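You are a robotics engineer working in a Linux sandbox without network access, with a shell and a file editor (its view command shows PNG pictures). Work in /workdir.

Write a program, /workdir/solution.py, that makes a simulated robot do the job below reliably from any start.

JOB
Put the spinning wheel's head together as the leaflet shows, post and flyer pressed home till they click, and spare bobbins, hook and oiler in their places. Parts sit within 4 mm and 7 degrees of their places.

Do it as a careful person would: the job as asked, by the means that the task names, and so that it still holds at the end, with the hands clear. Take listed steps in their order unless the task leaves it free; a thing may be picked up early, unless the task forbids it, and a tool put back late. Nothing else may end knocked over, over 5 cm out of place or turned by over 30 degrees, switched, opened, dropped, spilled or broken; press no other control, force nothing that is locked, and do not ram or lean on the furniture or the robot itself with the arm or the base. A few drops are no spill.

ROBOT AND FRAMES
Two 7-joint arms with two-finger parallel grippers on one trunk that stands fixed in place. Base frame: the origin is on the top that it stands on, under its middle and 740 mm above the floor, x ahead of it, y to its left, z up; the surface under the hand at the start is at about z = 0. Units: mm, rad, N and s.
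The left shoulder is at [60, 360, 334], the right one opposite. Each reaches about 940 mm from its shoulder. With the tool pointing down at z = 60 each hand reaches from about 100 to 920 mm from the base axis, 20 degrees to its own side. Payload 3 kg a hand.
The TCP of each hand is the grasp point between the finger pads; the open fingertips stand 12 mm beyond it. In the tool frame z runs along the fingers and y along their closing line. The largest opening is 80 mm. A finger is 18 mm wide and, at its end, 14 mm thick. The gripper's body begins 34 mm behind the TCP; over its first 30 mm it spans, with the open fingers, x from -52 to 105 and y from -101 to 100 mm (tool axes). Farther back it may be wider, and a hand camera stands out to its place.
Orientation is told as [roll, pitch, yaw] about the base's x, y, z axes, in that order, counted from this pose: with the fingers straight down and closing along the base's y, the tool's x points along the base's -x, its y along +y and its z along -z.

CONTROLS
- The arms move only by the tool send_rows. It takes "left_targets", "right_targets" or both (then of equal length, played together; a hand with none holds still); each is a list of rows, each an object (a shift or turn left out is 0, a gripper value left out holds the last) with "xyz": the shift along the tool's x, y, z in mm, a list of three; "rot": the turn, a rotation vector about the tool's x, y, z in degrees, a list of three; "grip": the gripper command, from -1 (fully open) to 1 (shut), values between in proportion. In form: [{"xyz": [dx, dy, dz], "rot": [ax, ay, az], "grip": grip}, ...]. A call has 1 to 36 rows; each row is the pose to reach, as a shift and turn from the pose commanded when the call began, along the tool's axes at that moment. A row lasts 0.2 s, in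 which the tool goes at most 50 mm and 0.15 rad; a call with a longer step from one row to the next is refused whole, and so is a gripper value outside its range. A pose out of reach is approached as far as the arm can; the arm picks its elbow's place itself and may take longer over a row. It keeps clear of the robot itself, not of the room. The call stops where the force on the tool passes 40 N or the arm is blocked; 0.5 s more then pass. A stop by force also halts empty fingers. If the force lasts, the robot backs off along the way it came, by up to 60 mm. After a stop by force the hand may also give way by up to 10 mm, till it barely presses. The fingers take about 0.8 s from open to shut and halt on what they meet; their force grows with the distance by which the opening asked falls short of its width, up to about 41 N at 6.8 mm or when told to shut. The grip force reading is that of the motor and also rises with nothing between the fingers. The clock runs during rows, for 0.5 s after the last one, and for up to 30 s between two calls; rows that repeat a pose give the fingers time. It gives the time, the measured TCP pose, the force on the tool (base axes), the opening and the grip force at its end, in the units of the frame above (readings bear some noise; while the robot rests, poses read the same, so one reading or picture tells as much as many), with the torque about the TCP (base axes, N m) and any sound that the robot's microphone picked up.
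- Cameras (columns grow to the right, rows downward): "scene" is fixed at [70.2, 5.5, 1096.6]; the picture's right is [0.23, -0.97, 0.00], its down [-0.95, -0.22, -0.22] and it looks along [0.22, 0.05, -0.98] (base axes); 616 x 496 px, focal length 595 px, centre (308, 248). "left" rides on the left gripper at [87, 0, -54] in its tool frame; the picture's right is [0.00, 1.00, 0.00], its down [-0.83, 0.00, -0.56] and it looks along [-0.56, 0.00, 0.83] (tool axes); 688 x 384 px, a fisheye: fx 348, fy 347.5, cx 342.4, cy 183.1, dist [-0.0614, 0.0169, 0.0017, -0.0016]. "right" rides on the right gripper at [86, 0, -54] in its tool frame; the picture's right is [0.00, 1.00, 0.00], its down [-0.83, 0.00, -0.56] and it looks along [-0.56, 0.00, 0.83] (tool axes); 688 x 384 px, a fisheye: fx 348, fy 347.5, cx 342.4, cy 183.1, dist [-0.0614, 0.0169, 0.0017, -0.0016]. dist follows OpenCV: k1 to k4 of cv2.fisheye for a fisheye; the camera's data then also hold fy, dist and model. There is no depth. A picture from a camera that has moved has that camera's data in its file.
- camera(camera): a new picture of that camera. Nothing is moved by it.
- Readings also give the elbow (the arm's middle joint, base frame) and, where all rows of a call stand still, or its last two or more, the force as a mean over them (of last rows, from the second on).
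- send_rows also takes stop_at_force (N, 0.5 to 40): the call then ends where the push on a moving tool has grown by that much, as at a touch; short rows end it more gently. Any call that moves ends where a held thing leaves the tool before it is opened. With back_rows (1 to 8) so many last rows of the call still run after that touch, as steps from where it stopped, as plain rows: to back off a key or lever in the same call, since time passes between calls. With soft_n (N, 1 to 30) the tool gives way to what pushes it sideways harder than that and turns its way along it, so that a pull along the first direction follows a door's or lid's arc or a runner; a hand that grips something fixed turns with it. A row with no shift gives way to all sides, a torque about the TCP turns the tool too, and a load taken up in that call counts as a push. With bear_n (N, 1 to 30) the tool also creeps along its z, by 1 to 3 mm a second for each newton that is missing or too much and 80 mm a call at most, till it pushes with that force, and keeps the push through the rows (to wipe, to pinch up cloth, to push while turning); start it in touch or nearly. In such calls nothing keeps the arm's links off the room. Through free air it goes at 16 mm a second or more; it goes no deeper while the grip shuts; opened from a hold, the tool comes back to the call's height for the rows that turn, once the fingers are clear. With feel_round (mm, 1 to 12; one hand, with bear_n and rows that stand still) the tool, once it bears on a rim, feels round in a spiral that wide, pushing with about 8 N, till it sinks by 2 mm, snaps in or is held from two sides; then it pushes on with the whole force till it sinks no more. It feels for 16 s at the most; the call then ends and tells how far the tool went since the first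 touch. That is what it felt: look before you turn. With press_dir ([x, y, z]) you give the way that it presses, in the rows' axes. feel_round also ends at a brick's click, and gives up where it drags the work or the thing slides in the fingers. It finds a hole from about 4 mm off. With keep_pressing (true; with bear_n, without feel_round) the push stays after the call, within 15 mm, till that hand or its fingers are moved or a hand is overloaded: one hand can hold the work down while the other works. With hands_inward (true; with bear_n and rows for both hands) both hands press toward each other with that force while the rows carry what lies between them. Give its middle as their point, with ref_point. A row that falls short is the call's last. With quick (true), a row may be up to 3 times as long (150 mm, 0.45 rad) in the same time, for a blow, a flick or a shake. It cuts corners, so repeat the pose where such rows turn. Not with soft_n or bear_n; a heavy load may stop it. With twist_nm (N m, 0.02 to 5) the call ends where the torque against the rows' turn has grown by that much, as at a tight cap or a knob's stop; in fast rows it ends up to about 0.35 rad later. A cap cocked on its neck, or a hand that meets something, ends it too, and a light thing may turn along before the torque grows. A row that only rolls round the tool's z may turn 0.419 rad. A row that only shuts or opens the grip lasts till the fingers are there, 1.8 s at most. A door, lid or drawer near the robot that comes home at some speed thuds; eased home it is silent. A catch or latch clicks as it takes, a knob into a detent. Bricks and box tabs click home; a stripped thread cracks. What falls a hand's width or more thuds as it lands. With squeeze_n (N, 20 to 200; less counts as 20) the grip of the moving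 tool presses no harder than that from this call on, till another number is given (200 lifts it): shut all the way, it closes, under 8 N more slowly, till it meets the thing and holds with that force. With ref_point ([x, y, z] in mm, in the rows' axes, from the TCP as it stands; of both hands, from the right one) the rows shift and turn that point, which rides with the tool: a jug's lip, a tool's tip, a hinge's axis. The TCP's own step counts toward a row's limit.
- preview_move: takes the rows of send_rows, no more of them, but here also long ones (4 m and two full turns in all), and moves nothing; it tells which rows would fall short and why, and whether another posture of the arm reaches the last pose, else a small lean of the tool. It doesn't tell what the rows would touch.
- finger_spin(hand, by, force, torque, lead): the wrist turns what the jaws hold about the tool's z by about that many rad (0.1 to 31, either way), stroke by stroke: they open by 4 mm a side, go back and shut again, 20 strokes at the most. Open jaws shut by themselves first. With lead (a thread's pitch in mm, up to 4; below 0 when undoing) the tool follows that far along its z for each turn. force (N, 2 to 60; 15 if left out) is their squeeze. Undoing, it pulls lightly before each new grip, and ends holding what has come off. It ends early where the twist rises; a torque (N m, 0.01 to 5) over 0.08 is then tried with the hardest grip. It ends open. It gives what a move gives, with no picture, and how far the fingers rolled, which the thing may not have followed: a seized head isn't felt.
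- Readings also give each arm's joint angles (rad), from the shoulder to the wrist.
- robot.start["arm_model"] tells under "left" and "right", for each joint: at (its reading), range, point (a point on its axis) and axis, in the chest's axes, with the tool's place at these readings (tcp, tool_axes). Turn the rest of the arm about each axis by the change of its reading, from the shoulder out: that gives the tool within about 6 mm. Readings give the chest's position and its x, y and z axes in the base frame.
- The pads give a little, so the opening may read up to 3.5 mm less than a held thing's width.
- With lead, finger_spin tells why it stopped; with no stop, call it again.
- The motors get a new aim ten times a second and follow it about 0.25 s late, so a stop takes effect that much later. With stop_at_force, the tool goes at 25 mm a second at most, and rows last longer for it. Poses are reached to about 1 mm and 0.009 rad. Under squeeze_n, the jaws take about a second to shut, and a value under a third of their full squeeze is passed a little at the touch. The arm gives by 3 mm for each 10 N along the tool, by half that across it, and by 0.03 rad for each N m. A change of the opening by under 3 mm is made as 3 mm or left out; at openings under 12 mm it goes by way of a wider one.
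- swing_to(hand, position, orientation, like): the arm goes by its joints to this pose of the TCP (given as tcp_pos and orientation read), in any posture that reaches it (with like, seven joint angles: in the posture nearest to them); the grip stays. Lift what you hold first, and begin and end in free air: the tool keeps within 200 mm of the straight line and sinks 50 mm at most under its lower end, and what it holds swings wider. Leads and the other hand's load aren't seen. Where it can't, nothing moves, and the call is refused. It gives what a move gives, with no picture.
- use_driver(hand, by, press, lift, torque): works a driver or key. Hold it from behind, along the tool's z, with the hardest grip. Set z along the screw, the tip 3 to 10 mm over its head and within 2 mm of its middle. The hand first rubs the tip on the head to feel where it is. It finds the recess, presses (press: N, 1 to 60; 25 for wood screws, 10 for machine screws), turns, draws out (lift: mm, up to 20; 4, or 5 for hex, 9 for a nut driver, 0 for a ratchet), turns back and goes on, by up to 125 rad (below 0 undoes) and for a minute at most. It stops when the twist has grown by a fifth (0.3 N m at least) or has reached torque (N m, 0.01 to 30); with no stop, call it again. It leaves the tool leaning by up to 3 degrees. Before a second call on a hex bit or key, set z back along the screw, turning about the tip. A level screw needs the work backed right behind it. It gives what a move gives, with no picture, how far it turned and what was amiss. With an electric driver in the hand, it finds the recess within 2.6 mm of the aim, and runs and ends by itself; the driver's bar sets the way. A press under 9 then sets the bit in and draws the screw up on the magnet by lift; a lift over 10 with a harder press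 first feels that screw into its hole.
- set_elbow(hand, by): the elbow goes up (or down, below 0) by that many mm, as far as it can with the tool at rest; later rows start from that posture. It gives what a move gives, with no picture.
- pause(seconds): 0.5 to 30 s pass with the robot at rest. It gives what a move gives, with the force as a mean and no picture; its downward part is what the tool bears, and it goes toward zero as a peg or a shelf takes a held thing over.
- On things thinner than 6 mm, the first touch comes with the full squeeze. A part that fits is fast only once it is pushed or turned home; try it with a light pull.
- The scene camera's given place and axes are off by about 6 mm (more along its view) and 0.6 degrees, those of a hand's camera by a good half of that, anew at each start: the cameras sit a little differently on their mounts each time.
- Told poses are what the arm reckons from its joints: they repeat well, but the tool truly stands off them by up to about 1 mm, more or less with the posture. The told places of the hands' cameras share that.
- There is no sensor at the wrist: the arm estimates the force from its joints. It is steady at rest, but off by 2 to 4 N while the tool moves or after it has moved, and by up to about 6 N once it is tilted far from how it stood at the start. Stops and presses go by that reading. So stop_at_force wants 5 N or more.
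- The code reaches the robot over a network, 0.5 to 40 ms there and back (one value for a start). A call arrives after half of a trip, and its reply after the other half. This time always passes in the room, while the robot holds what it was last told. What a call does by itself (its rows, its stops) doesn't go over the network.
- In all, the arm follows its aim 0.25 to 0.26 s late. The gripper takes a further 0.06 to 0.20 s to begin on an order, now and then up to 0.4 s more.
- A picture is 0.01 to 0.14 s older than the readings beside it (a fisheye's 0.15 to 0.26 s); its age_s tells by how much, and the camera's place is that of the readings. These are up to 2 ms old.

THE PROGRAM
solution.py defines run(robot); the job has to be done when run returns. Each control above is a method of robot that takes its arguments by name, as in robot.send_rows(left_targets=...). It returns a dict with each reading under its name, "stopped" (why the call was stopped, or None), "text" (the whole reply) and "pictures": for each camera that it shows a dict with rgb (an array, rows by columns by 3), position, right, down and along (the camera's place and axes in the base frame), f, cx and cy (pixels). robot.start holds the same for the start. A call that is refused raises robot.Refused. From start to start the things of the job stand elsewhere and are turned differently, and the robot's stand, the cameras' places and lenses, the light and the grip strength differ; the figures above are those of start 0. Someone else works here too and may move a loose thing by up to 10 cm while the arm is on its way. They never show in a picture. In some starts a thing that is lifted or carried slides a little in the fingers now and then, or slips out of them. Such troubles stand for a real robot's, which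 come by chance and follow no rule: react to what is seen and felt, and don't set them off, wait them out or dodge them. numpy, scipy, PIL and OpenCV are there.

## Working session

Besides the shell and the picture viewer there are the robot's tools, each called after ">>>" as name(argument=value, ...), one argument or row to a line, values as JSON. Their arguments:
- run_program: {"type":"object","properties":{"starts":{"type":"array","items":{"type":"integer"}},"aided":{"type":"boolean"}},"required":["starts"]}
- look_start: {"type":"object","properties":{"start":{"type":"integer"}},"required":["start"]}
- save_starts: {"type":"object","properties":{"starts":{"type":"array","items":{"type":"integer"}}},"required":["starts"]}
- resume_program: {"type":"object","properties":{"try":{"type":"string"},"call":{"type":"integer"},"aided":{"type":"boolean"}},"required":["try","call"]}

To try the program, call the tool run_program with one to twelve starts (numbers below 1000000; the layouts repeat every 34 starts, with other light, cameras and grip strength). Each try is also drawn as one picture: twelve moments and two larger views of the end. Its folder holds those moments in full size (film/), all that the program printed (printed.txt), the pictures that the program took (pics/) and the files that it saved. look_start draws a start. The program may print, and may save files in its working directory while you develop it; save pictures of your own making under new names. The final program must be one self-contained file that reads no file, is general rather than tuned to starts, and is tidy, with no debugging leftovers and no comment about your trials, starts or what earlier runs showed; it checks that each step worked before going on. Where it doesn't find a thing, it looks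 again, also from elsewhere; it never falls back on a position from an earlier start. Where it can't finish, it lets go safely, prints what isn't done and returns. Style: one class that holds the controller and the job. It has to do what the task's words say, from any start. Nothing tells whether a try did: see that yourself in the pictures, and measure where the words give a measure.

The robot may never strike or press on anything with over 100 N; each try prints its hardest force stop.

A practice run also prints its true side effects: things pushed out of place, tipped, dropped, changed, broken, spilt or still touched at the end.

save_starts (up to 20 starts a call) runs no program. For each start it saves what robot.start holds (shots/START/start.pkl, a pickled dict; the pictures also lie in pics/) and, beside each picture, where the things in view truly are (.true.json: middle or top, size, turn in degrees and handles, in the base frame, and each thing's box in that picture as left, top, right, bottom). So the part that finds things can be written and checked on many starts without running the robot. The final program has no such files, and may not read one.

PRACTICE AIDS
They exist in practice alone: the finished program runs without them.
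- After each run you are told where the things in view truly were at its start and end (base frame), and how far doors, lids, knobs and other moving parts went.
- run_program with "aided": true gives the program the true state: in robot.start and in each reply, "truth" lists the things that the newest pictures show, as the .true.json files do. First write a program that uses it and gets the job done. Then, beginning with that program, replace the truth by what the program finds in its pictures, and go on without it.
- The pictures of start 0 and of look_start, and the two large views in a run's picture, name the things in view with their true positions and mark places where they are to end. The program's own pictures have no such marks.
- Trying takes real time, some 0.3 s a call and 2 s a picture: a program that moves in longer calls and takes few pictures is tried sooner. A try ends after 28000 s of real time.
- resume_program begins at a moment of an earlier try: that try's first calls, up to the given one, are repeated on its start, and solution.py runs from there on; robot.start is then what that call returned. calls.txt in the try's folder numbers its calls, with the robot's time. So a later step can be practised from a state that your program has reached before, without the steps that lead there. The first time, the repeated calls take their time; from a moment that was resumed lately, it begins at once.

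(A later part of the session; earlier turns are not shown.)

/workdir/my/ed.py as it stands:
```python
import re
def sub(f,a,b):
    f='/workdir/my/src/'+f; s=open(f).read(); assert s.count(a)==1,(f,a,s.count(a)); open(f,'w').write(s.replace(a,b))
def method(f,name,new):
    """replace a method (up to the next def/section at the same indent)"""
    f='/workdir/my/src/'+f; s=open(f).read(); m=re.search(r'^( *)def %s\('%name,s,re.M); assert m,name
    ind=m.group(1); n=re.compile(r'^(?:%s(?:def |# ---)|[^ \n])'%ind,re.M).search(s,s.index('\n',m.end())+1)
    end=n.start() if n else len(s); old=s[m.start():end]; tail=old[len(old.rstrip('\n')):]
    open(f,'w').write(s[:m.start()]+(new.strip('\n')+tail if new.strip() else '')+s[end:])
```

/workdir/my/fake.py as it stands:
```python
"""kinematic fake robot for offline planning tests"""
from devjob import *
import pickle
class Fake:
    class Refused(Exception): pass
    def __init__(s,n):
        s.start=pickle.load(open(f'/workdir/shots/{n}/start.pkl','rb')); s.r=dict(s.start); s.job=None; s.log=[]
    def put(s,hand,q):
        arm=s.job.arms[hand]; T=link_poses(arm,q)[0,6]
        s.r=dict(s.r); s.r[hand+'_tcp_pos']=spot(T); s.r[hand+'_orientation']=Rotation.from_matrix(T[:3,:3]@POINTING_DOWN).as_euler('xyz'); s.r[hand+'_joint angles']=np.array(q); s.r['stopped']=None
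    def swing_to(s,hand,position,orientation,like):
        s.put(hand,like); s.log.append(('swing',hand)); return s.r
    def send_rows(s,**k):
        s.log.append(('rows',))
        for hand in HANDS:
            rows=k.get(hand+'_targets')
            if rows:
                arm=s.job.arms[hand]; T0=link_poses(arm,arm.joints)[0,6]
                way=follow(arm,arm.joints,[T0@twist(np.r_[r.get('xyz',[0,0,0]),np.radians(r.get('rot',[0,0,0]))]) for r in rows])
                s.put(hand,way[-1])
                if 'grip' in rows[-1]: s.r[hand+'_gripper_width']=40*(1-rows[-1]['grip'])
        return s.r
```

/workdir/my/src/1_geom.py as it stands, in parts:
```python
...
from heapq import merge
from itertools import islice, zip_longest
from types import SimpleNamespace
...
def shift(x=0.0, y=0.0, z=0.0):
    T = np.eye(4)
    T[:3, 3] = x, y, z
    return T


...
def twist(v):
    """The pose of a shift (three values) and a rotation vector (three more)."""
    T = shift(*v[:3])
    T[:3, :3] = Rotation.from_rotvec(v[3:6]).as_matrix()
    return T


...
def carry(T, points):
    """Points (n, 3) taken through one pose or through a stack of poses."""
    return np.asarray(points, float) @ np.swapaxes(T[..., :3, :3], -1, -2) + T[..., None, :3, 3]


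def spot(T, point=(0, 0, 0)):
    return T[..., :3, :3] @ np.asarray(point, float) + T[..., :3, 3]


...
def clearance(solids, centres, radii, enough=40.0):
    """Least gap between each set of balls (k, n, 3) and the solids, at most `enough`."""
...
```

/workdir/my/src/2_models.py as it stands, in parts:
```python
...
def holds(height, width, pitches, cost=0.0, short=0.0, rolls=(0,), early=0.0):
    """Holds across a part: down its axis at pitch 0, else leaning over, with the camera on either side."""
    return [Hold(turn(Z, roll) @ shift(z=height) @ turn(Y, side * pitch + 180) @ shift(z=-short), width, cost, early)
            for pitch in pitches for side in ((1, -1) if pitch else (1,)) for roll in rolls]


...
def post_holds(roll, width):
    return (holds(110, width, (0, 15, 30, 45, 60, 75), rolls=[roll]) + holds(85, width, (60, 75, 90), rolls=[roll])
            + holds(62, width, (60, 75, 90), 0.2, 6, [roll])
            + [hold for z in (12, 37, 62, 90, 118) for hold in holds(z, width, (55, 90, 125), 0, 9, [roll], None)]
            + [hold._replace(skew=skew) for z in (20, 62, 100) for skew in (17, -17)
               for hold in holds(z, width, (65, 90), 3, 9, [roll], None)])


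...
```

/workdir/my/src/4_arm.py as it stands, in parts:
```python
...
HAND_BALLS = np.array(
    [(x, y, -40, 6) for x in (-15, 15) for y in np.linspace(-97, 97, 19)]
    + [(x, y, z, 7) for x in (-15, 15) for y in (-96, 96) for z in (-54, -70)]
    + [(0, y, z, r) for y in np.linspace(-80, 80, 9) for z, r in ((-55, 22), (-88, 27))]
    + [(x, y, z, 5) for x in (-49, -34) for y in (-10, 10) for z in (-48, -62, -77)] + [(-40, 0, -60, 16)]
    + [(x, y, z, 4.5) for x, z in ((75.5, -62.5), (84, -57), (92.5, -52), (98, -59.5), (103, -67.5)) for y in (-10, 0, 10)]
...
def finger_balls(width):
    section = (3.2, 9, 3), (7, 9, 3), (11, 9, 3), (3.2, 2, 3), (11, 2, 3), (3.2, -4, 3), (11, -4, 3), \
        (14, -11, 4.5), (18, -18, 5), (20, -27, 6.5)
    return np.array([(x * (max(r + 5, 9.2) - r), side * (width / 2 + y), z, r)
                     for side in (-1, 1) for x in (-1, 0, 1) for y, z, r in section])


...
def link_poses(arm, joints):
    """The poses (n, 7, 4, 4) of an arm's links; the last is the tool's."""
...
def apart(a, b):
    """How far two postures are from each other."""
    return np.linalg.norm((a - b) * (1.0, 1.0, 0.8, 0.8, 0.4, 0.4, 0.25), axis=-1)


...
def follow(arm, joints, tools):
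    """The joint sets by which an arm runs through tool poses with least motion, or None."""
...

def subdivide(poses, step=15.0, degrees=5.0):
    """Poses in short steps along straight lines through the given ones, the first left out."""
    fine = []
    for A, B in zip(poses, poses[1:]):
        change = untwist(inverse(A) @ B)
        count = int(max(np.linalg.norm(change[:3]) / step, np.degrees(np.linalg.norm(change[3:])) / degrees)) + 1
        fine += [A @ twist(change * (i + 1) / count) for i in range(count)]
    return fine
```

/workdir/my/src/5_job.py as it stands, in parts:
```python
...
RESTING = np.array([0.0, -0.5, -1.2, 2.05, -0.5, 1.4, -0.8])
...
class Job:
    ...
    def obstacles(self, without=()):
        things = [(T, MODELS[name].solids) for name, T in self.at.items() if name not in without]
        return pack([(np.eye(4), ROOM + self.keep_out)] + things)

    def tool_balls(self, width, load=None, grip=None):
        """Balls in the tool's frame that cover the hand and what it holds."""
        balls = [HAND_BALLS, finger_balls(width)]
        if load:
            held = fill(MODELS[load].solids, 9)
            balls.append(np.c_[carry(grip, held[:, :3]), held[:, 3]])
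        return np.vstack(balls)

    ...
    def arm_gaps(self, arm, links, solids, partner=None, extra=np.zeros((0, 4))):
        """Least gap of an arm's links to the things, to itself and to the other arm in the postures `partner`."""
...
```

```bash
cd /workdir/my; python3 - <<'P'
from ed import *
method('5_job.py','route','''
    def passage(self, arm, ends, partner, care):
        """A function that tells how far the way between two postures is clear; it asks for less room near a route's ends."""
        solids, balls = self.obstacles(), self.tool_balls(arm.width, arm.load, arm.grip)
        extra = balls[len(HAND_BALLS) + len(finger_balls(0)):][::6] + (0, 0, 0, 8)

        def measure(joints):
            links = link_poses(arm, joints)
            centres = carry(links[:, 6], balls[:, :3])
            return np.c_[clearance(solids, centres, balls[:, 3]), self.arm_gaps(arm, links, solids, partner, extra),
                         (centres[..., 2] - balls[:, 3]).min(1)], spot(links[:, 6])

        end_gaps, end_tips = measure(ends)

        def advance(a, b):
            marks = carry(link_poses(arm, np.linspace(a, b, 7))[:, 6], [(0, 0, -250), (110, 100, 0), (-110, -100, 0)])
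            line = np.linspace(a, b, int(np.linalg.norm(np.diff(marks, axis=0), axis=-1).sum(0).max() / 16) + 3)
            for i in range(1, len(line), 12):
                gaps, tips = measure(line[i:i + 12])
                away = np.linalg.norm(tips[:, None] - end_tips, axis=-1)[..., None]
                needed = (end_gaps - (2, 2, 10) + care * away * (0.15, 0.05, 0.25)).min(1)
                clear = (gaps > np.minimum(needed, (12, 6, 20) + care * np.array((16, 12, 110)))).all(1)
                if not clear.all():
                    return line[i + np.argmin(clear) - 1]
            return b

        return advance

    def route(self, arm, goal, partner):
        """Postures that lead clear of everything to the goal, or None; a tree of them is grown from either end."""
        ends = np.array([arm.joints, goal])
        trees = [[[end]] for end in ends]
        for trial in range(400):
            if trial % 100 == 0:
                advance = self.passage(arm, ends, partner, 1 - trial / 350)
                if advance(arm.joints, goal) is goal:
                    return [goal]
            side = trial % 2 if trial < 40 else int(self.random.random() * sum(map(len, trees)) < len(trees[0]))
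            if trial < 8 or self.random.random() < 0.6:
                chain = trees[side][0 if trial < 8 else self.random.integers(len(trees[side]))]
                tool, stray = link_poses(arm, chain[-1])[0, 6], min(trial // 2 / 6, 1) * self.random.normal(0, (50, 50, 50, 0.2, 0.2, 0.3))
                way = follow(arm, chain[-1], subdivide([tool, shift(z=150 if trial < 8 else 60) @ tool @ twist(stray)], 80, 20))
                target = chain[-1] if way is None else way[-1] + self.random.normal(0, 0.04 * (trial > 8), 7)
            else:
                target = self.random.dirichlet((1, 1, 0.4)) @ [*ends, RESTING] + self.random.normal(0, 0.2 + trial / 500, 7)
                target[1] -= 0.3
                chain = min(trees[side], key=lambda chain: apart(chain[-1], target) + 0.2 * len(chain))
            target = np.clip(target, arm.low + 0.06, arm.high - 0.06)
            node = advance(chain[-1], target)
            if apart(node, chain[-1]) > 0.06:
                chain = chain + [node if node is target else 0.8 * node + 0.2 * chain[-1]]
                trees[side].append(chain)
                for other in sorted(trees[1 - side], key=lambda other: apart(other[-1], node) - self.random.random())[:2]:
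                    if advance(chain[-1], other[-1]) is other[-1]:
                        return shortened((chain + other[::-1])[::1 - 2 * side], advance)
        return None
''')
sub('4_arm.py','def subdivide(','''def shortened(chain, advance):
    """A chain of postures without its first one and without those that can be skipped."""
    way = []
    while len(chain) > 1:
        chain = chain[next(k for k in range(len(chain) - 1, 0, -1) if k == 1 or advance(chain[0], chain[k]) is chain[k]):]
        way.append(chain[0])
    return way


def subdivide(''')
sub('1_geom.py','from itertools import islice, zip_longest','from itertools import islice')
sub('2_models.py',"for hold in holds(z, width, (55, 90, 125), 0, 9, [roll], None)]","for hold in holds(z, width, (55, 90, 125), abs(z - 60) / 40, 9, [roll], None)]")
P
./build.sh; export OMP_NUM_THREADS=1 OPENBLAS_NUM_THREADS=1; (python3 dry.py $(seq -s, 0 2 33) > o1.txt 2>&1 &  python3 dry.py $(seq -s, 1 2 33) > o2.txt 2>&1; wait); cat o1.txt o2.txt | grep -v '^==\|^The head' | uniq -c | cut -c1-200
```

```text
Still running in the background as job /tmp/bash_jobs.1000/e66719770f47 (pid 4911).
```

```bash
cd /workdir/my; pgrep -af dry.py; cat o1.txt o2.txt | grep -v '^==\|^The head' | uniq -c | cut -c1-200
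```

```text
      1     0 {'swing': 95, 'rows': 138, 'snap': 40} cpu 37
      1     2 {'swing': 101, 'rows': 147, 'snap': 41} cpu 68
      1     4 {'swing': 60, 'rows': 138, 'snap': 40} cpu 26
      1     6 {'swing': 124, 'rows': 147, 'snap': 41} cpu 46
      1     8 {'swing': 77, 'rows': 140, 'snap': 40} cpu 31
      1     10 {'swing': 84, 'rows': 136, 'snap': 40} cpu 59
      1     12 {'swing': 72, 'rows': 138, 'snap': 40} cpu 27
      1     14 {'swing': 101, 'rows': 144, 'snap': 41} cpu 46
      1     16 {'swing': 103, 'rows': 140, 'snap': 40} cpu 41
      1     18 {'swing': 66, 'rows': 138, 'snap': 40} cpu 24
      1     20 {'swing': 69, 'rows': 139, 'snap': 40} cpu 27
      6 Setback with the flyer: there is nowhere to set the flyer down.
      1 Stopped: the flyer could not be put in its place.
      1 Not done: flyer, knob, inner pin, outer pin, red bobbin, green bobbin, oiler, hook.
      1     22 {'swing': 46, 'rows': 60, 'snap': 16} cpu 97
      1     24 {'swing': 102, 'rows': 147, 'snap': 41} cpu 66
      6 Setback with the outer pin: there is nowhere to set the outer pin down.
      1 Stopped: the outer pin could not be put in its place.
      1 Not done: outer pin, red bobbin, green bobbin, oiler, hook.
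      1     26 {'swing': 80, 'rows': 103, 'snap': 27} cpu 56
      1     28 {'swing': 104, 'rows': 146, 'snap': 42} cpu 48
      2 Setback with the flyer: there is no clear way there.
      1 Setback with the flyer: there is nowhere to set the flyer down.
      1 Setback with the flyer: there is no clear way there.
      1 Setback with the flyer: there is nowhere to set the flyer down.
      1 Setback with the flyer: there is no clear way there.
      1 Stopped: the flyer could not be put in its place.
      1 Not done: flyer, knob, inner pin, outer pin, red bobbin, green bobbin, oiler, hook.
      1     30 {'swing': 42, 'rows': 51, 'snap': 17} cpu 14
      6 Setback with the empty bobbin: there is nowhere to set the empty bobbin down.
      1 Stopped: the empty bobbin could not be put in its place.
      1 Not done: empty bobbin, flyer, knob, inner pin, outer pin, red bobbin, green bobbin, oiler, hook.
      1     32 {'swing': 25, 'rows': 35, 'snap': 11} cpu 95
      1     1 {'rows': 149, 'swing': 102, 'snap': 41} cpu 39
      2 Setback with the flyer: there is no clear way there.
      1 Setback with the flyer: there is nowhere to set the flyer down.
      1 Setback with the flyer: there is no clear way there.
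      1 Setback with the flyer: there is nowhere to set the flyer down.
      6 Setback with the knob: the right arm has no clear way back.
      1 Stopped: the knob could not be put in its place.
      1 Not done: knob, inner pin, outer pin, red bobbin, green bobbin, oiler, hook.
      1     3 {'rows': 61, 'swing': 56, 'snap': 19} cpu 102
      1     5 {'rows': 138, 'swing': 107, 'snap': 40} cpu 39
      1     7 {'rows': 150, 'swing': 109, 'snap': 41} cpu 81
      1     9 {'rows': 143, 'swing': 95, 'snap': 41} cpu 39
      1     11 {'rows': 138, 'swing': 106, 'snap': 40} cpu 43
      6 Setback with the flyer: there is nowhere to set the flyer down.
      1 Stopped: the flyer could not be put in its place.
      1 Not done: flyer, knob, inner pin, outer pin, red bobbin, green bobbin, oiler, hook.
      1     13 {'rows': 58, 'swing': 45, 'snap': 16} cpu 106
      6 Setback with the post: no hand can take the post.
      1 Stopped: the post could not be put in its place.
      1 Not done: post, spindle, washer, empty bobbin, flyer, knob, inner pin, outer pin, red bobbin, green bobbin, oiler, hook.
      1     15 {'swing': 3} cpu 3
      6 Setback with the empty bobbin: no hand can take the empty bobbin.
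      1 Stopped: the empty bobbin could not be put in its place.
      1 Not done: empty bobbin, flyer, knob, inner pin, outer pin, red bobbin, green bobbin, oiler, hook.
      1     17 {'rows': 43, 'swing': 34, 'snap': 12} cpu 25
      1     19 {'rows': 150, 'swing': 98, 'snap': 41} cpu 36
      1     21 {'rows': 156, 'swing': 110, 'snap': 43} cpu 55
      1     23 {'rows': 140, 'swing': 102, 'snap': 40} cpu 35
      1 Setback with the washer: there is no clear way there.
      1     25 {'rows': 150, 'swing': 120, 'snap': 41} cpu 79
      1     27 {'rows': 155, 'swing': 99, 'snap': 43} cpu 82
      1     29 {'rows': 150, 'swing': 111, 'snap': 42} cpu 38
      1 Setback with the flyer: the right arm has no clear way back.
      1     31 {'rows': 149, 'swing': 138, 'snap': 41} cpu 46
      6 Setback with the knob: there is nowhere to set the knob down.
      1 Stopped: the knob could not be put in its place.
      1 Not done: knob, inner pin, outer pin, red bobbin, green bobbin, oiler, hook.
      1     33 {'rows': 62, 'swing': 44, 'snap': 20} cpu 111
```

```bash
cd /workdir/my; wc -l src/*.py; cat build.sh; cat src/1_geom.py src/2_models.py
```

```text
  191 src/1_geom.py
  173 src/2_models.py
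  236 src/3_vision.py
  181 src/4_arm.py
  279 src/5_job.py
  129 src/6_see.py
  195 src/6_tfind.py
  127 src/7_handle.py
  301 src/8_do.py
 1812 total
#!/bin/bash
cd /workdir/my; python3 - <<'P'
import glob
open('sol.py','w').write('\n\n'.join(open(f).read().rstrip('\n')+'\n' for f in sorted(glob.glob('src/*.py'))))
P
"""Assemble the spinning wheel's head as its leaflet shows.

Every thing is known by a small solid model. The models are matched to the
pictures to find the things, and they serve to keep the arms clear of them.
Lengths are in mm; a pose is a 4 x 4 matrix; a part's own z runs along its axis.
"""
from collections import namedtuple
from contextlib import suppress
from functools import partial
from heapq import merge
from itertools import islice
from types import SimpleNamespace

import cv2
import numpy as np
from scipy import ndimage
from scipy.spatial.transform import Rotation
from scipy.stats import theilslopes

X, Y, Z = np.eye(3)


# ---------------------------------------------------------------- poses

def shift(x=0.0, y=0.0, z=0.0):
    T = np.eye(4)
    T[:3, 3] = x, y, z
    return T


def turn(axis, degrees):
    T = np.eye(4)
    T[:3, :3] = Rotation.from_rotvec(np.radians(degrees) * np.asarray(axis, float)).as_matrix()
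    return T


def twist(v):
    """The pose of a shift (three values) and a rotation vector (three more)."""
    T = shift(*v[:3])
    T[:3, :3] = Rotation.from_rotvec(v[3:6]).as_matrix()
    return T


def untwist(T):
    return np.r_[T[:3, 3], Rotation.from_matrix(T[:3, :3]).as_rotvec()]


def inverse(T):
    out = np.zeros_like(T)
    out[..., :3, :3] = np.swapaxes(T[..., :3, :3], -1, -2)
    out[..., :3, 3] = -np.einsum('...ji,...j->...i', T[..., :3, :3], T[..., :3, 3])
    out[..., 3, 3] = 1
    return out


def carry(T, points):
    """Points (n, 3) taken through one pose or through a stack of poses."""
    return np.asarray(points, float) @ np.swapaxes(T[..., :3, :3], -1, -2) + T[..., None, :3, 3]


def spot(T, point=(0, 0, 0)):
    return T[..., :3, :3] @ np.asarray(point, float) + T[..., :3, 3]


def unit(v):
    return v / np.maximum(np.linalg.norm(v, axis=-1, keepdims=True), 1e-9)


def frame(origin, z, x_hint):
    z = unit(np.asarray(z, float))
    y = unit(np.cross(z, x_hint))
    T = shift(*origin)
    T[:3, :3] = np.c_[np.cross(y, z), y, z]
    return T


def between(A, B, share):
    return A @ twist(share * untwist(inverse(A) @ B))


def angle(a, b):
    return np.degrees(np.arccos(np.clip(np.sum(unit(a) * unit(b), -1), -1, 1)))


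# ---------------------------------------------------------------- solids

Solid = namedtuple('Solid', 'pose half round top fillet corner stuff')
Rim = namedtuple('Rim', 'pose half round')
Solids = namedtuple('Solids', 'axes centre half round')


def box(x, y, z, stuff, fillet=0.0, corner=0.0, at=np.eye(4)):
    span = np.array([x, y, z], float)
    return Solid(at @ shift(*span.mean(1)), np.ptp(span, axis=1) / 2, False, 0.0, fillet, corner, stuff)


def rod(z0, z1, radius, stuff, top=None, fillet=0.0, at=np.eye(4)):
    """A cylinder along z, or a cone if the radius at its top is given."""
    half = np.array([radius, radius, (z1 - z0) / 2], float)
    return Solid(at @ shift(z=(z0 + z1) / 2), half, True, radius if top is None else top, fillet, 0.0, stuff)


def hole(at, width, length=None):
    """The rim of a round or oblong hole that opens toward the z of its pose."""
    return Rim(at, np.array([length or width, width]) / 2, length is None)


def pack(placed):
    """Pairs of a pose and a list of solids, as arrays."""
    poses = np.array([T @ s.pose for T, solids in placed for s in solids]).reshape(-1, 4, 4)
    flat = [s for _, solids in placed for s in solids]
    half = np.array([[(s.half[0] + s.top) / 2] * 2 + [s.half[2]] if s.round else s.half for s in flat])
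    return Solids(poses[:, :3, :3], poses[:, :3, 3], half.reshape(-1, 3), np.array([s.round for s in flat], bool))


def pick_out(solids, keep):
    return Solids(*(a[keep] for a in solids))


def local(solids, points):
    """Points (n, 3) in the axes of each solid: three arrays (n, m)."""
    origin = np.einsum('mji,mj->im', solids.axes, solids.centre)
    return [(points @ solids.axes[:, :, i].T - origin[i]).astype(np.float32) for i in range(3)]


def distances(solids, points):
    """Signed distance from each point to each solid."""
    x, y, z = local(solids, points)
    hx, hy, hz = solids.half.T.astype(np.float32)
    a = np.where(solids.round, np.hypot(x, y), np.abs(x)) - hx
    b = np.where(solids.round, np.float32(-1e4), np.abs(y) - hy)
    c = np.abs(z) - hz
    outside = np.sqrt(np.maximum(a, 0) ** 2 + np.maximum(b, 0) ** 2 + np.maximum(c, 0) ** 2)
    return outside + np.minimum(np.maximum(np.maximum(a, b), c), 0)


def clearance(solids, centres, radii, enough=40.0):
    """Least gap between each set of balls (k, n, 3) and the solids, at most `enough`."""
    gaps = np.full(len(centres), float(enough))
    for i in range(0, len(centres), 16):
        points = centres[i:i + 16].reshape(-1, 3)
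        reach = np.tile(radii, len(points) // len(radii))
        middle = (points.min(0) + points.max(0)) / 2
        span = (np.linalg.norm(points - middle, axis=1) + reach).max()
        near = pick_out(solids, distances(solids, middle[None])[0] < span + enough)
        if len(near.centre):
            gap = (distances(near, points).min(1) - reach).reshape(-1, len(radii)).min(1)
            gaps[i:i + 16] = np.minimum(gap, enough)
    return gaps


def hidden(solids, eye, points, slack=0.7):
    """Whether a solid lies on the line from each point to the eye."""
    if not len(points) or not len(solids.centre):
        return np.zeros(len(points), bool)
    start = local(solids, points + slack * unit(eye - points))
    step = [e - s for e, s in zip(local(solids, eye[None]), start)]
    half = np.maximum(solids.half.T - 0.15, 0.05).astype(np.float32)
    with np.errstate(divide='ignore', invalid='ignore'):
        ends = [((-h - s) / d, (h - s) / d) for h, s, d in zip(half, start, step)]
        enter, leave = [np.minimum(*e) for e in ends], [np.maximum(*e) for e in ends]
        a = step[0] ** 2 + step[1] ** 2
        b = start[0] * step[0] + start[1] * step[1]
        root = np.sqrt(b * b - a * (start[0] ** 2 + start[1] ** 2 - half[0] ** 2))
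        first = np.where(solids.round, (-b - root) / a, np.maximum(enter[0], enter[1]))
        last = np.where(solids.round, (-b + root) / a, np.minimum(leave[0], leave[1]))
        return (np.maximum(np.maximum(first, enter[2]), 0) < np.minimum(np.minimum(last, leave[2]), 1)).any(1)


def fill(solids, size=6.0):
    """Balls (x, y, z, radius) that cover the outside of some solids."""
    balls = []
    for s in solids:
        r = min(size, s.half[:2].min())
        inner = np.maximum(s.half - r, 0)
        axes = [np.linspace(-h, h, int(np.ceil(h / max(r, 3) * 1.2)) + 1) for h in inner]
        if s.round:
            ring = np.linspace(0, 2 * np.pi, max(int(inner[0] / r * 4), 1), endpoint=False)
            points = np.array([(inner[0] * np.cos(a), inner[0] * np.sin(a), z) for a in ring for z in axes[2]])
        else:
            points = np.stack(np.meshgrid(*axes), -1).reshape(-1, 3)
            points = points[(np.abs(points) >= inner - 1e-6).any(1)]
        balls.append(np.c_[carry(s.pose, points), np.full(len(points), r)])
    return np.vstack(balls)


def lowest(solids):
    """The height of the lowest point of some solids."""
    up = np.abs(solids.axes[:, 2])
    of_rods = up[:, 2] * solids.half[:, 2] + np.hypot(up[:, 0], up[:, 1]) * solids.half[:, 0]
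    return (solids.centre[:, 2] - np.where(solids.round, of_rods, np.sum(up * solids.half, 1))).min()
# ---------------------------------------------------------------- the things

Model = namedtuple('Model', 'solids rims')
ALONG_X = turn(Y, 90)
FLIP = turn(X, 180)
BASE_TOP, BOARD_TOP = 30.0, 20.0
MORTISE, OILER_HOLE, HOOK_HOLE = (-60, -40), (-115, 45), (-60, 45)
PIN_HOLES = (25, 45), (105, 45)
POST_TOP, BORE, TENON = 128.0, 96.0, 23.0
SHAFT, WHORL = 146.0, 24.0


def bobbin(stuff, radius):
    return Model([rod(-42.5, -35.3, 25.7, 'beech', fillet=2), rod(-35.3, 35.3, radius, stuff),
                  rod(35.3, 42.5, 25.7, 'beech', fillet=2)],
                 [hole(shift(z=42.5), 9.6), hole(FLIP @ shift(z=42.5), 9.6)])


def slab(length, width, height, stuff, fillet=0.0, corner=0.0, at=np.eye(4)):
    return box((-length / 2, length / 2), (-width / 2, width / 2), (0, height), stuff, fillet, corner, at)


PIN = Model([rod(-59, 58.5, 4, 'steel', fillet=0.5)], [])
MODELS = {
    'base': Model([slab(290, 160, BASE_TOP, 'mahogany', 4, 20)],
                  [hole(shift(*MORTISE, BASE_TOP), 24.3, 30.4), hole(shift(*OILER_HOLE, BASE_TOP), 25.8),
                   hole(shift(*HOOK_HOLE, BASE_TOP), 15.8)] + [hole(shift(*p, BASE_TOP), 9.4) for p in PIN_HOLES]),
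    'spindle board': Model([slab(220, 215, BOARD_TOP, 'beech', 1.7, 8), box((45, 57), (-82.5, -52.5), (20, 49), 'beech')],
                           [hole(shift(-75, 77.5, BOARD_TOP), 26.2), hole(shift(0, 2.5, BOARD_TOP), 9.6),
                            hole(shift(75, 2.5, BOARD_TOP), 24.4, 30.6)]),
    'bobbin board': Model([slab(220, 215, BOARD_TOP, 'beech', 1.7, 8)], []),
    'post': Model([box((-18, 18), (-20, 20), (0, POST_TOP), 'mahogany', 4),
                   box((-15, 15), (-12, 12), (-TENON, 0), 'mahogany', 1)],
                  [hole(turn(Z, a) @ shift(18, 0, BORE) @ ALONG_X, d) for a in (0, 180) for d in (8.6, 17.3)]
                  + [hole(shift(z=POST_TOP), 9)]),
    'spindle': Model([rod(-24, -20.8, 21, 'beech'), rod(-20.8, -12.3, 15.2, 'beech'), rod(-12.3, -9.8, 26.8, 'beech'),
                      rod(-9.8, -3, 19, 'beech'), rod(-3, 0, 27, 'beech'), rod(0, SHAFT, 4, 'steel', fillet=1.5)], []),
    'washer': Model([rod(-2.5, 2.5, 14, 'black', fillet=0.5)], [hole(shift(z=2.5), 10), hole(FLIP @ shift(z=2.5), 10)]),
    'empty bobbin': bobbin('beech', 10.3),
    'red bobbin': bobbin('red', 21.4),
    'green bobbin': bobbin('green', 21.4),
    'flyer': Model([box((-8.5, 8.5), (-43.5, 43.5), (0, 20), 'mahogany', 2), rod(20, 40, 8, 'brass'),
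                    box((-5, 5), (-43.5, -33), (-80, 0), 'mahogany', 2), box((-5, 5), (33, 43.5), (-80, 0), 'mahogany', 2)],
                   [hole(FLIP, 9.5)]),
    'knob': Model([rod(-18, 0, 3.8, 'beech'), rod(0, 5, 6.7, 'beech', top=11), rod(5, 16.6, 11, 'beech'),
                   rod(16.6, 22, 11, 'beech', top=7)], []),
    'inner pin': PIN,
    'outer pin': PIN,
    'hook': Model([rod(0, 54, 7, 'blue', fillet=1), rod(54, 108, 0.8, 'steel')], []),
    'oiler': Model([rod(0, 50, 12, 'yellow', fillet=1), rod(50, 56, 12, 'yellow', top=6), rod(56, 63, 6, 'red'),
                    rod(63, 80, 6, 'red', top=1.6)], []),
}

# The seats that the boards have for their parts.
SEATS = {
    'spindle board': {'spindle': shift(-60.3, -67.5, 47) @ ALONG_X, 'hook': shift(-75, 2.5, 6),
                      'inner pin': shift(0, 77.5, 65), 'outer pin': shift(75, 77.5, 65)},
    'bobbin board': {'washer': shift(-85, -66.7, 25) @ ALONG_X, 'empty bobbin': shift(12.5, -65.5, 45.7) @ ALONG_X,
                     'flyer': shift(-16.8, 27.3, 38) @ ALONG_X,
                     'red bobbin': shift(70, 2.6, 62.5), 'green bobbin': shift(70, 77.6, 62.5)},
}

# How a thing may rest on a flat top: the tilt of its axis, and its roll about that axis.
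UPRIGHT_OR_LYING = (0, 0), (90, 0)
RESTS = {'post': ((0, 0), (180, 0), (90, 0), (90, 90)), 'spindle': ((0, 0), (99, 0)), 'flyer': ((88, 0),),
         'knob': ((0, 0), (180, 0), (78, 0)), 'inner pin': ((90, 0),), 'outer pin': ((90, 0),),
         **dict.fromkeys(('washer', 'empty bobbin', 'red bobbin', 'green bobbin', 'hook', 'oiler'), UPRIGHT_OR_LYING),
         **dict.fromkeys(('base', 'spindle board', 'bobbin board'), ((0, 0),))}

# The tilts at which a part is set down, so that it neither rolls nor topples.
STEADY = {'post': (0, 90), 'knob': (0,), 'oiler': (0,), 'hook': (0, 90), 'spindle': (0,), 'washer': (0,),
          **dict.fromkeys(('empty bobbin', 'red bobbin', 'green bobbin'), (0,))}

# Spots on the base and on a board where a part can be set down.
CLEARINGS = {'base': [(x, y, BASE_TOP) for x in (-15, 40, 95) for y in (-45, 0)],
             'spindle board': [(x, y, BOARD_TOP) for x in (-37, 37) for y in (-15, 35)]}

# Where the parts belong on the base.
POST = shift(*MORTISE, BASE_TOP)
AXLE = POST @ shift(-18, 0, BORE) @ ALONG_X
PLACES = {'post': POST, 'spindle': AXLE, 'washer': AXLE @ shift(z=38.5), 'empty bobbin': AXLE @ shift(z=83.5),
          'flyer': AXLE @ shift(z=130), 'knob': POST @ shift(z=POST_TOP),
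          'inner pin': shift(*PIN_HOLES[0], 69), 'outer pin': shift(*PIN_HOLES[1], 69),
          'red bobbin': shift(*PIN_HOLES[0], 72.5), 'green bobbin': shift(*PIN_HOLES[1], 72.5),
          'oiler': shift(*OILER_HOLE, 10), 'hook': shift(*HOOK_HOLE, 10)}


def short_of(name, mm):
    """The shift that takes a part back along its way in."""
    return shift(z=-mm if name == 'spindle' else mm)


def combined(placed):
    """One model of several, each at its pose."""
    return Model(*([piece._replace(pose=T @ piece.pose) for T, model in placed for piece in model[kind]] for kind in (0, 1)))


def easel(front, width):
    """A leaflet on its stand, from the pose of the middle of its front edge, with x pointing back."""
    sides = -width / 2, width / 2
    return [box((0, 30), sides, (0, 300), 'paper', at=front @ turn(Y, 26.8)), box((40, 200), sides, (0, 70), 'paper', at=front),
            box((100, 170), sides, (0, 190), 'paper', at=front)]


def resting(model, tilt, roll):
    T = turn(Y, tilt) @ turn(Z, roll)
    solids = pack([(T, model.solids)])
    return shift(*-np.average(solids.centre[:, :2], 0, solids.half.prod(1)), -lowest(solids)) @ T


# A hold is the tool's pose in a part's frame. With the fingers in the way, the part has to be let go
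# `early` mm before it is home; a hold whose `early` is None serves only to move the part elsewhere.
# In a narrow place the fingers come `skew` degrees round the part's axis, and turn it as they shut.
Hold = namedtuple('Hold', 'pose width cost early skew', defaults=[0])
# A part looks the same after any of its `turns`; its tip meets the way in `entry` mm before it is home.
Part = namedtuple('Part', 'holds turns squeeze entry')
ANY_ROLL = np.array([turn(Z, roll) for roll in range(0, 360, 15)])
HALF_TURNS = ANY_ROLL[::12]
REVERSIBLE = 'washer', 'empty bobbin', 'red bobbin', 'green bobbin', 'inner pin', 'outer pin'
THREADED = 'washer', 'empty bobbin', 'flyer'


def holds(height, width, pitches, cost=0.0, short=0.0, rolls=(0,), early=0.0):
    """Holds across a part: down its axis at pitch 0, else leaning over, with the camera on either side."""
    return [Hold(turn(Z, roll) @ shift(z=height) @ turn(Y, side * pitch + 180) @ shift(z=-short), width, cost, early)
            for pitch in pitches for side in ((1, -1) if pitch else (1,)) for roll in rolls]


def pinches(height, width, radius, cost=0.0, early=0.0):
    """Holds from the side that close along a part's axis."""
    return [Hold(frame((radius, 0, height), -X, side * Y), width, cost, early) for side in (1, -1)]


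def opening(hold):
    return min(hold.width + 14 + abs(hold.skew) / 2, 80)


def post_holds(roll, width):
    return (holds(110, width, (0, 15, 30, 45, 60, 75), rolls=[roll]) + holds(85, width, (60, 75, 90), rolls=[roll])
            + holds(62, width, (60, 75, 90), 0.2, 6, [roll])
            + [hold for z in (12, 37, 62, 90, 118) for hold in holds(z, width, (55, 90, 125), abs(z - 60) / 40, 9, [roll], None)]
            + [hold._replace(skew=skew) for z in (20, 62, 100) for skew in (17, -17)
               for hold in holds(z, width, (65, 90), 3, 9, [roll], None)])


POST_HANDLES = holds(60, 40, (60, 75, 90)) + holds(110, 40, (0, 30, 45, 60, 75)) + holds(110, 36, (0, 30, 45, 60, 75), rolls=[90])
SHAFT_HANDLES = holds(SHAFT - 2, 8, (45, 60, 75))
PIN_PART = Part(holds(48, 8, (0, 15, 30), 0.2) + holds(15, 8, (45, 60), 0.1) + holds(45, 8, (45, 60, 75, 90), 0.4)
                + holds(0, 8, (90,), 0, 7.5, early=None) + holds(40, 8, (90,), 0.5, 7.5), ANY_ROLL, 200, 20)
SPARE_BOBBIN = Part(holds(39, 52, (0, 15, 30, 45), short=3) + holds(20, 43, (45, 60, 75, 90), 0.6), ANY_ROLL, 200, 98)
PARTS = {
    'post': Part(post_holds(0, 40) + post_holds(90, 36), HALF_TURNS, 200, TENON),
    'spindle': Part(holds(-10, 54, (105, 120), short=-2) + holds(45, 8, (60, 75, 90, 105, 120), 0.5, early=64)
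                    + holds(75, 8, (75, 90, 105), 0.9, early=94), ANY_ROLL, 200, SHAFT),
    'washer': Part(holds(5, 28, (90,), short=8, early=2.5) + holds(4, 28, (75,), short=10, early=5)
                   + pinches(0, 5, 18.5, 0.8, 35) + holds(9, 28, (0,), 1.5, early=90), ANY_ROLL, 20, 110),
    'empty bobbin': Part(holds(0, 20.6, (90,)) + holds(-8, 20.6, (75,), 0.3) + holds(8, 20.6, (105,), 0.3)
                         + holds(39, 52, (30, 45, 60, 75, 90), 0.8) + holds(39, 52, (0,), 1.0, 3, early=None)
                         + pinches(39, 7.2, 25, 1.0) + pinches(-39, 7.2, 25, 1.5, 35), ANY_ROLL, 200, 105),
    'flyer': Part(holds(31.5, 16, (90, 75), short=3, rolls=(0, 15, -15)) + holds(33, 16, (100, 108), 0.1, 4, (0, 10, -10))
                  + holds(35, 16, (60, 45), 0.4) + holds(31.5, 16, (90,), 0.5, 5.5), HALF_TURNS, 200, 16),
    'knob': Part(holds(16, 22, (0, 15)) + holds(17, 22, (30, 45, 60)) + holds(13, 22, (75, 90, 105), 0.3, 4)
                 + pinches(2, 40, 5, 0, None), ANY_ROLL, 20, 18),
    'inner pin': PIN_PART,
    'outer pin': PIN_PART,
    'red bobbin': SPARE_BOBBIN,
    'green bobbin': SPARE_BOBBIN,
    'oiler': Part(holds(50, 24, (0, 15)) + holds(47, 24, (30,)) + holds(43, 24, (45, 60, 75), 0.1)
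                  + holds(50, 24, (15, 30), 0.8, early=12) + holds(43, 24, (45, 60, 75, 90), 0.8, 3, early=12),
                  ANY_ROLL, 20, 20),
    'hook': Part(holds(46, 14, (40, 50, 60, 70, 80)) + holds(46, 14, (40, 55, 70, 90), 0.8, 5, early=12)
                 + holds(85, 1.6, (0, 15, 30), 3.0), ANY_ROLL, 200, 20),
}
```

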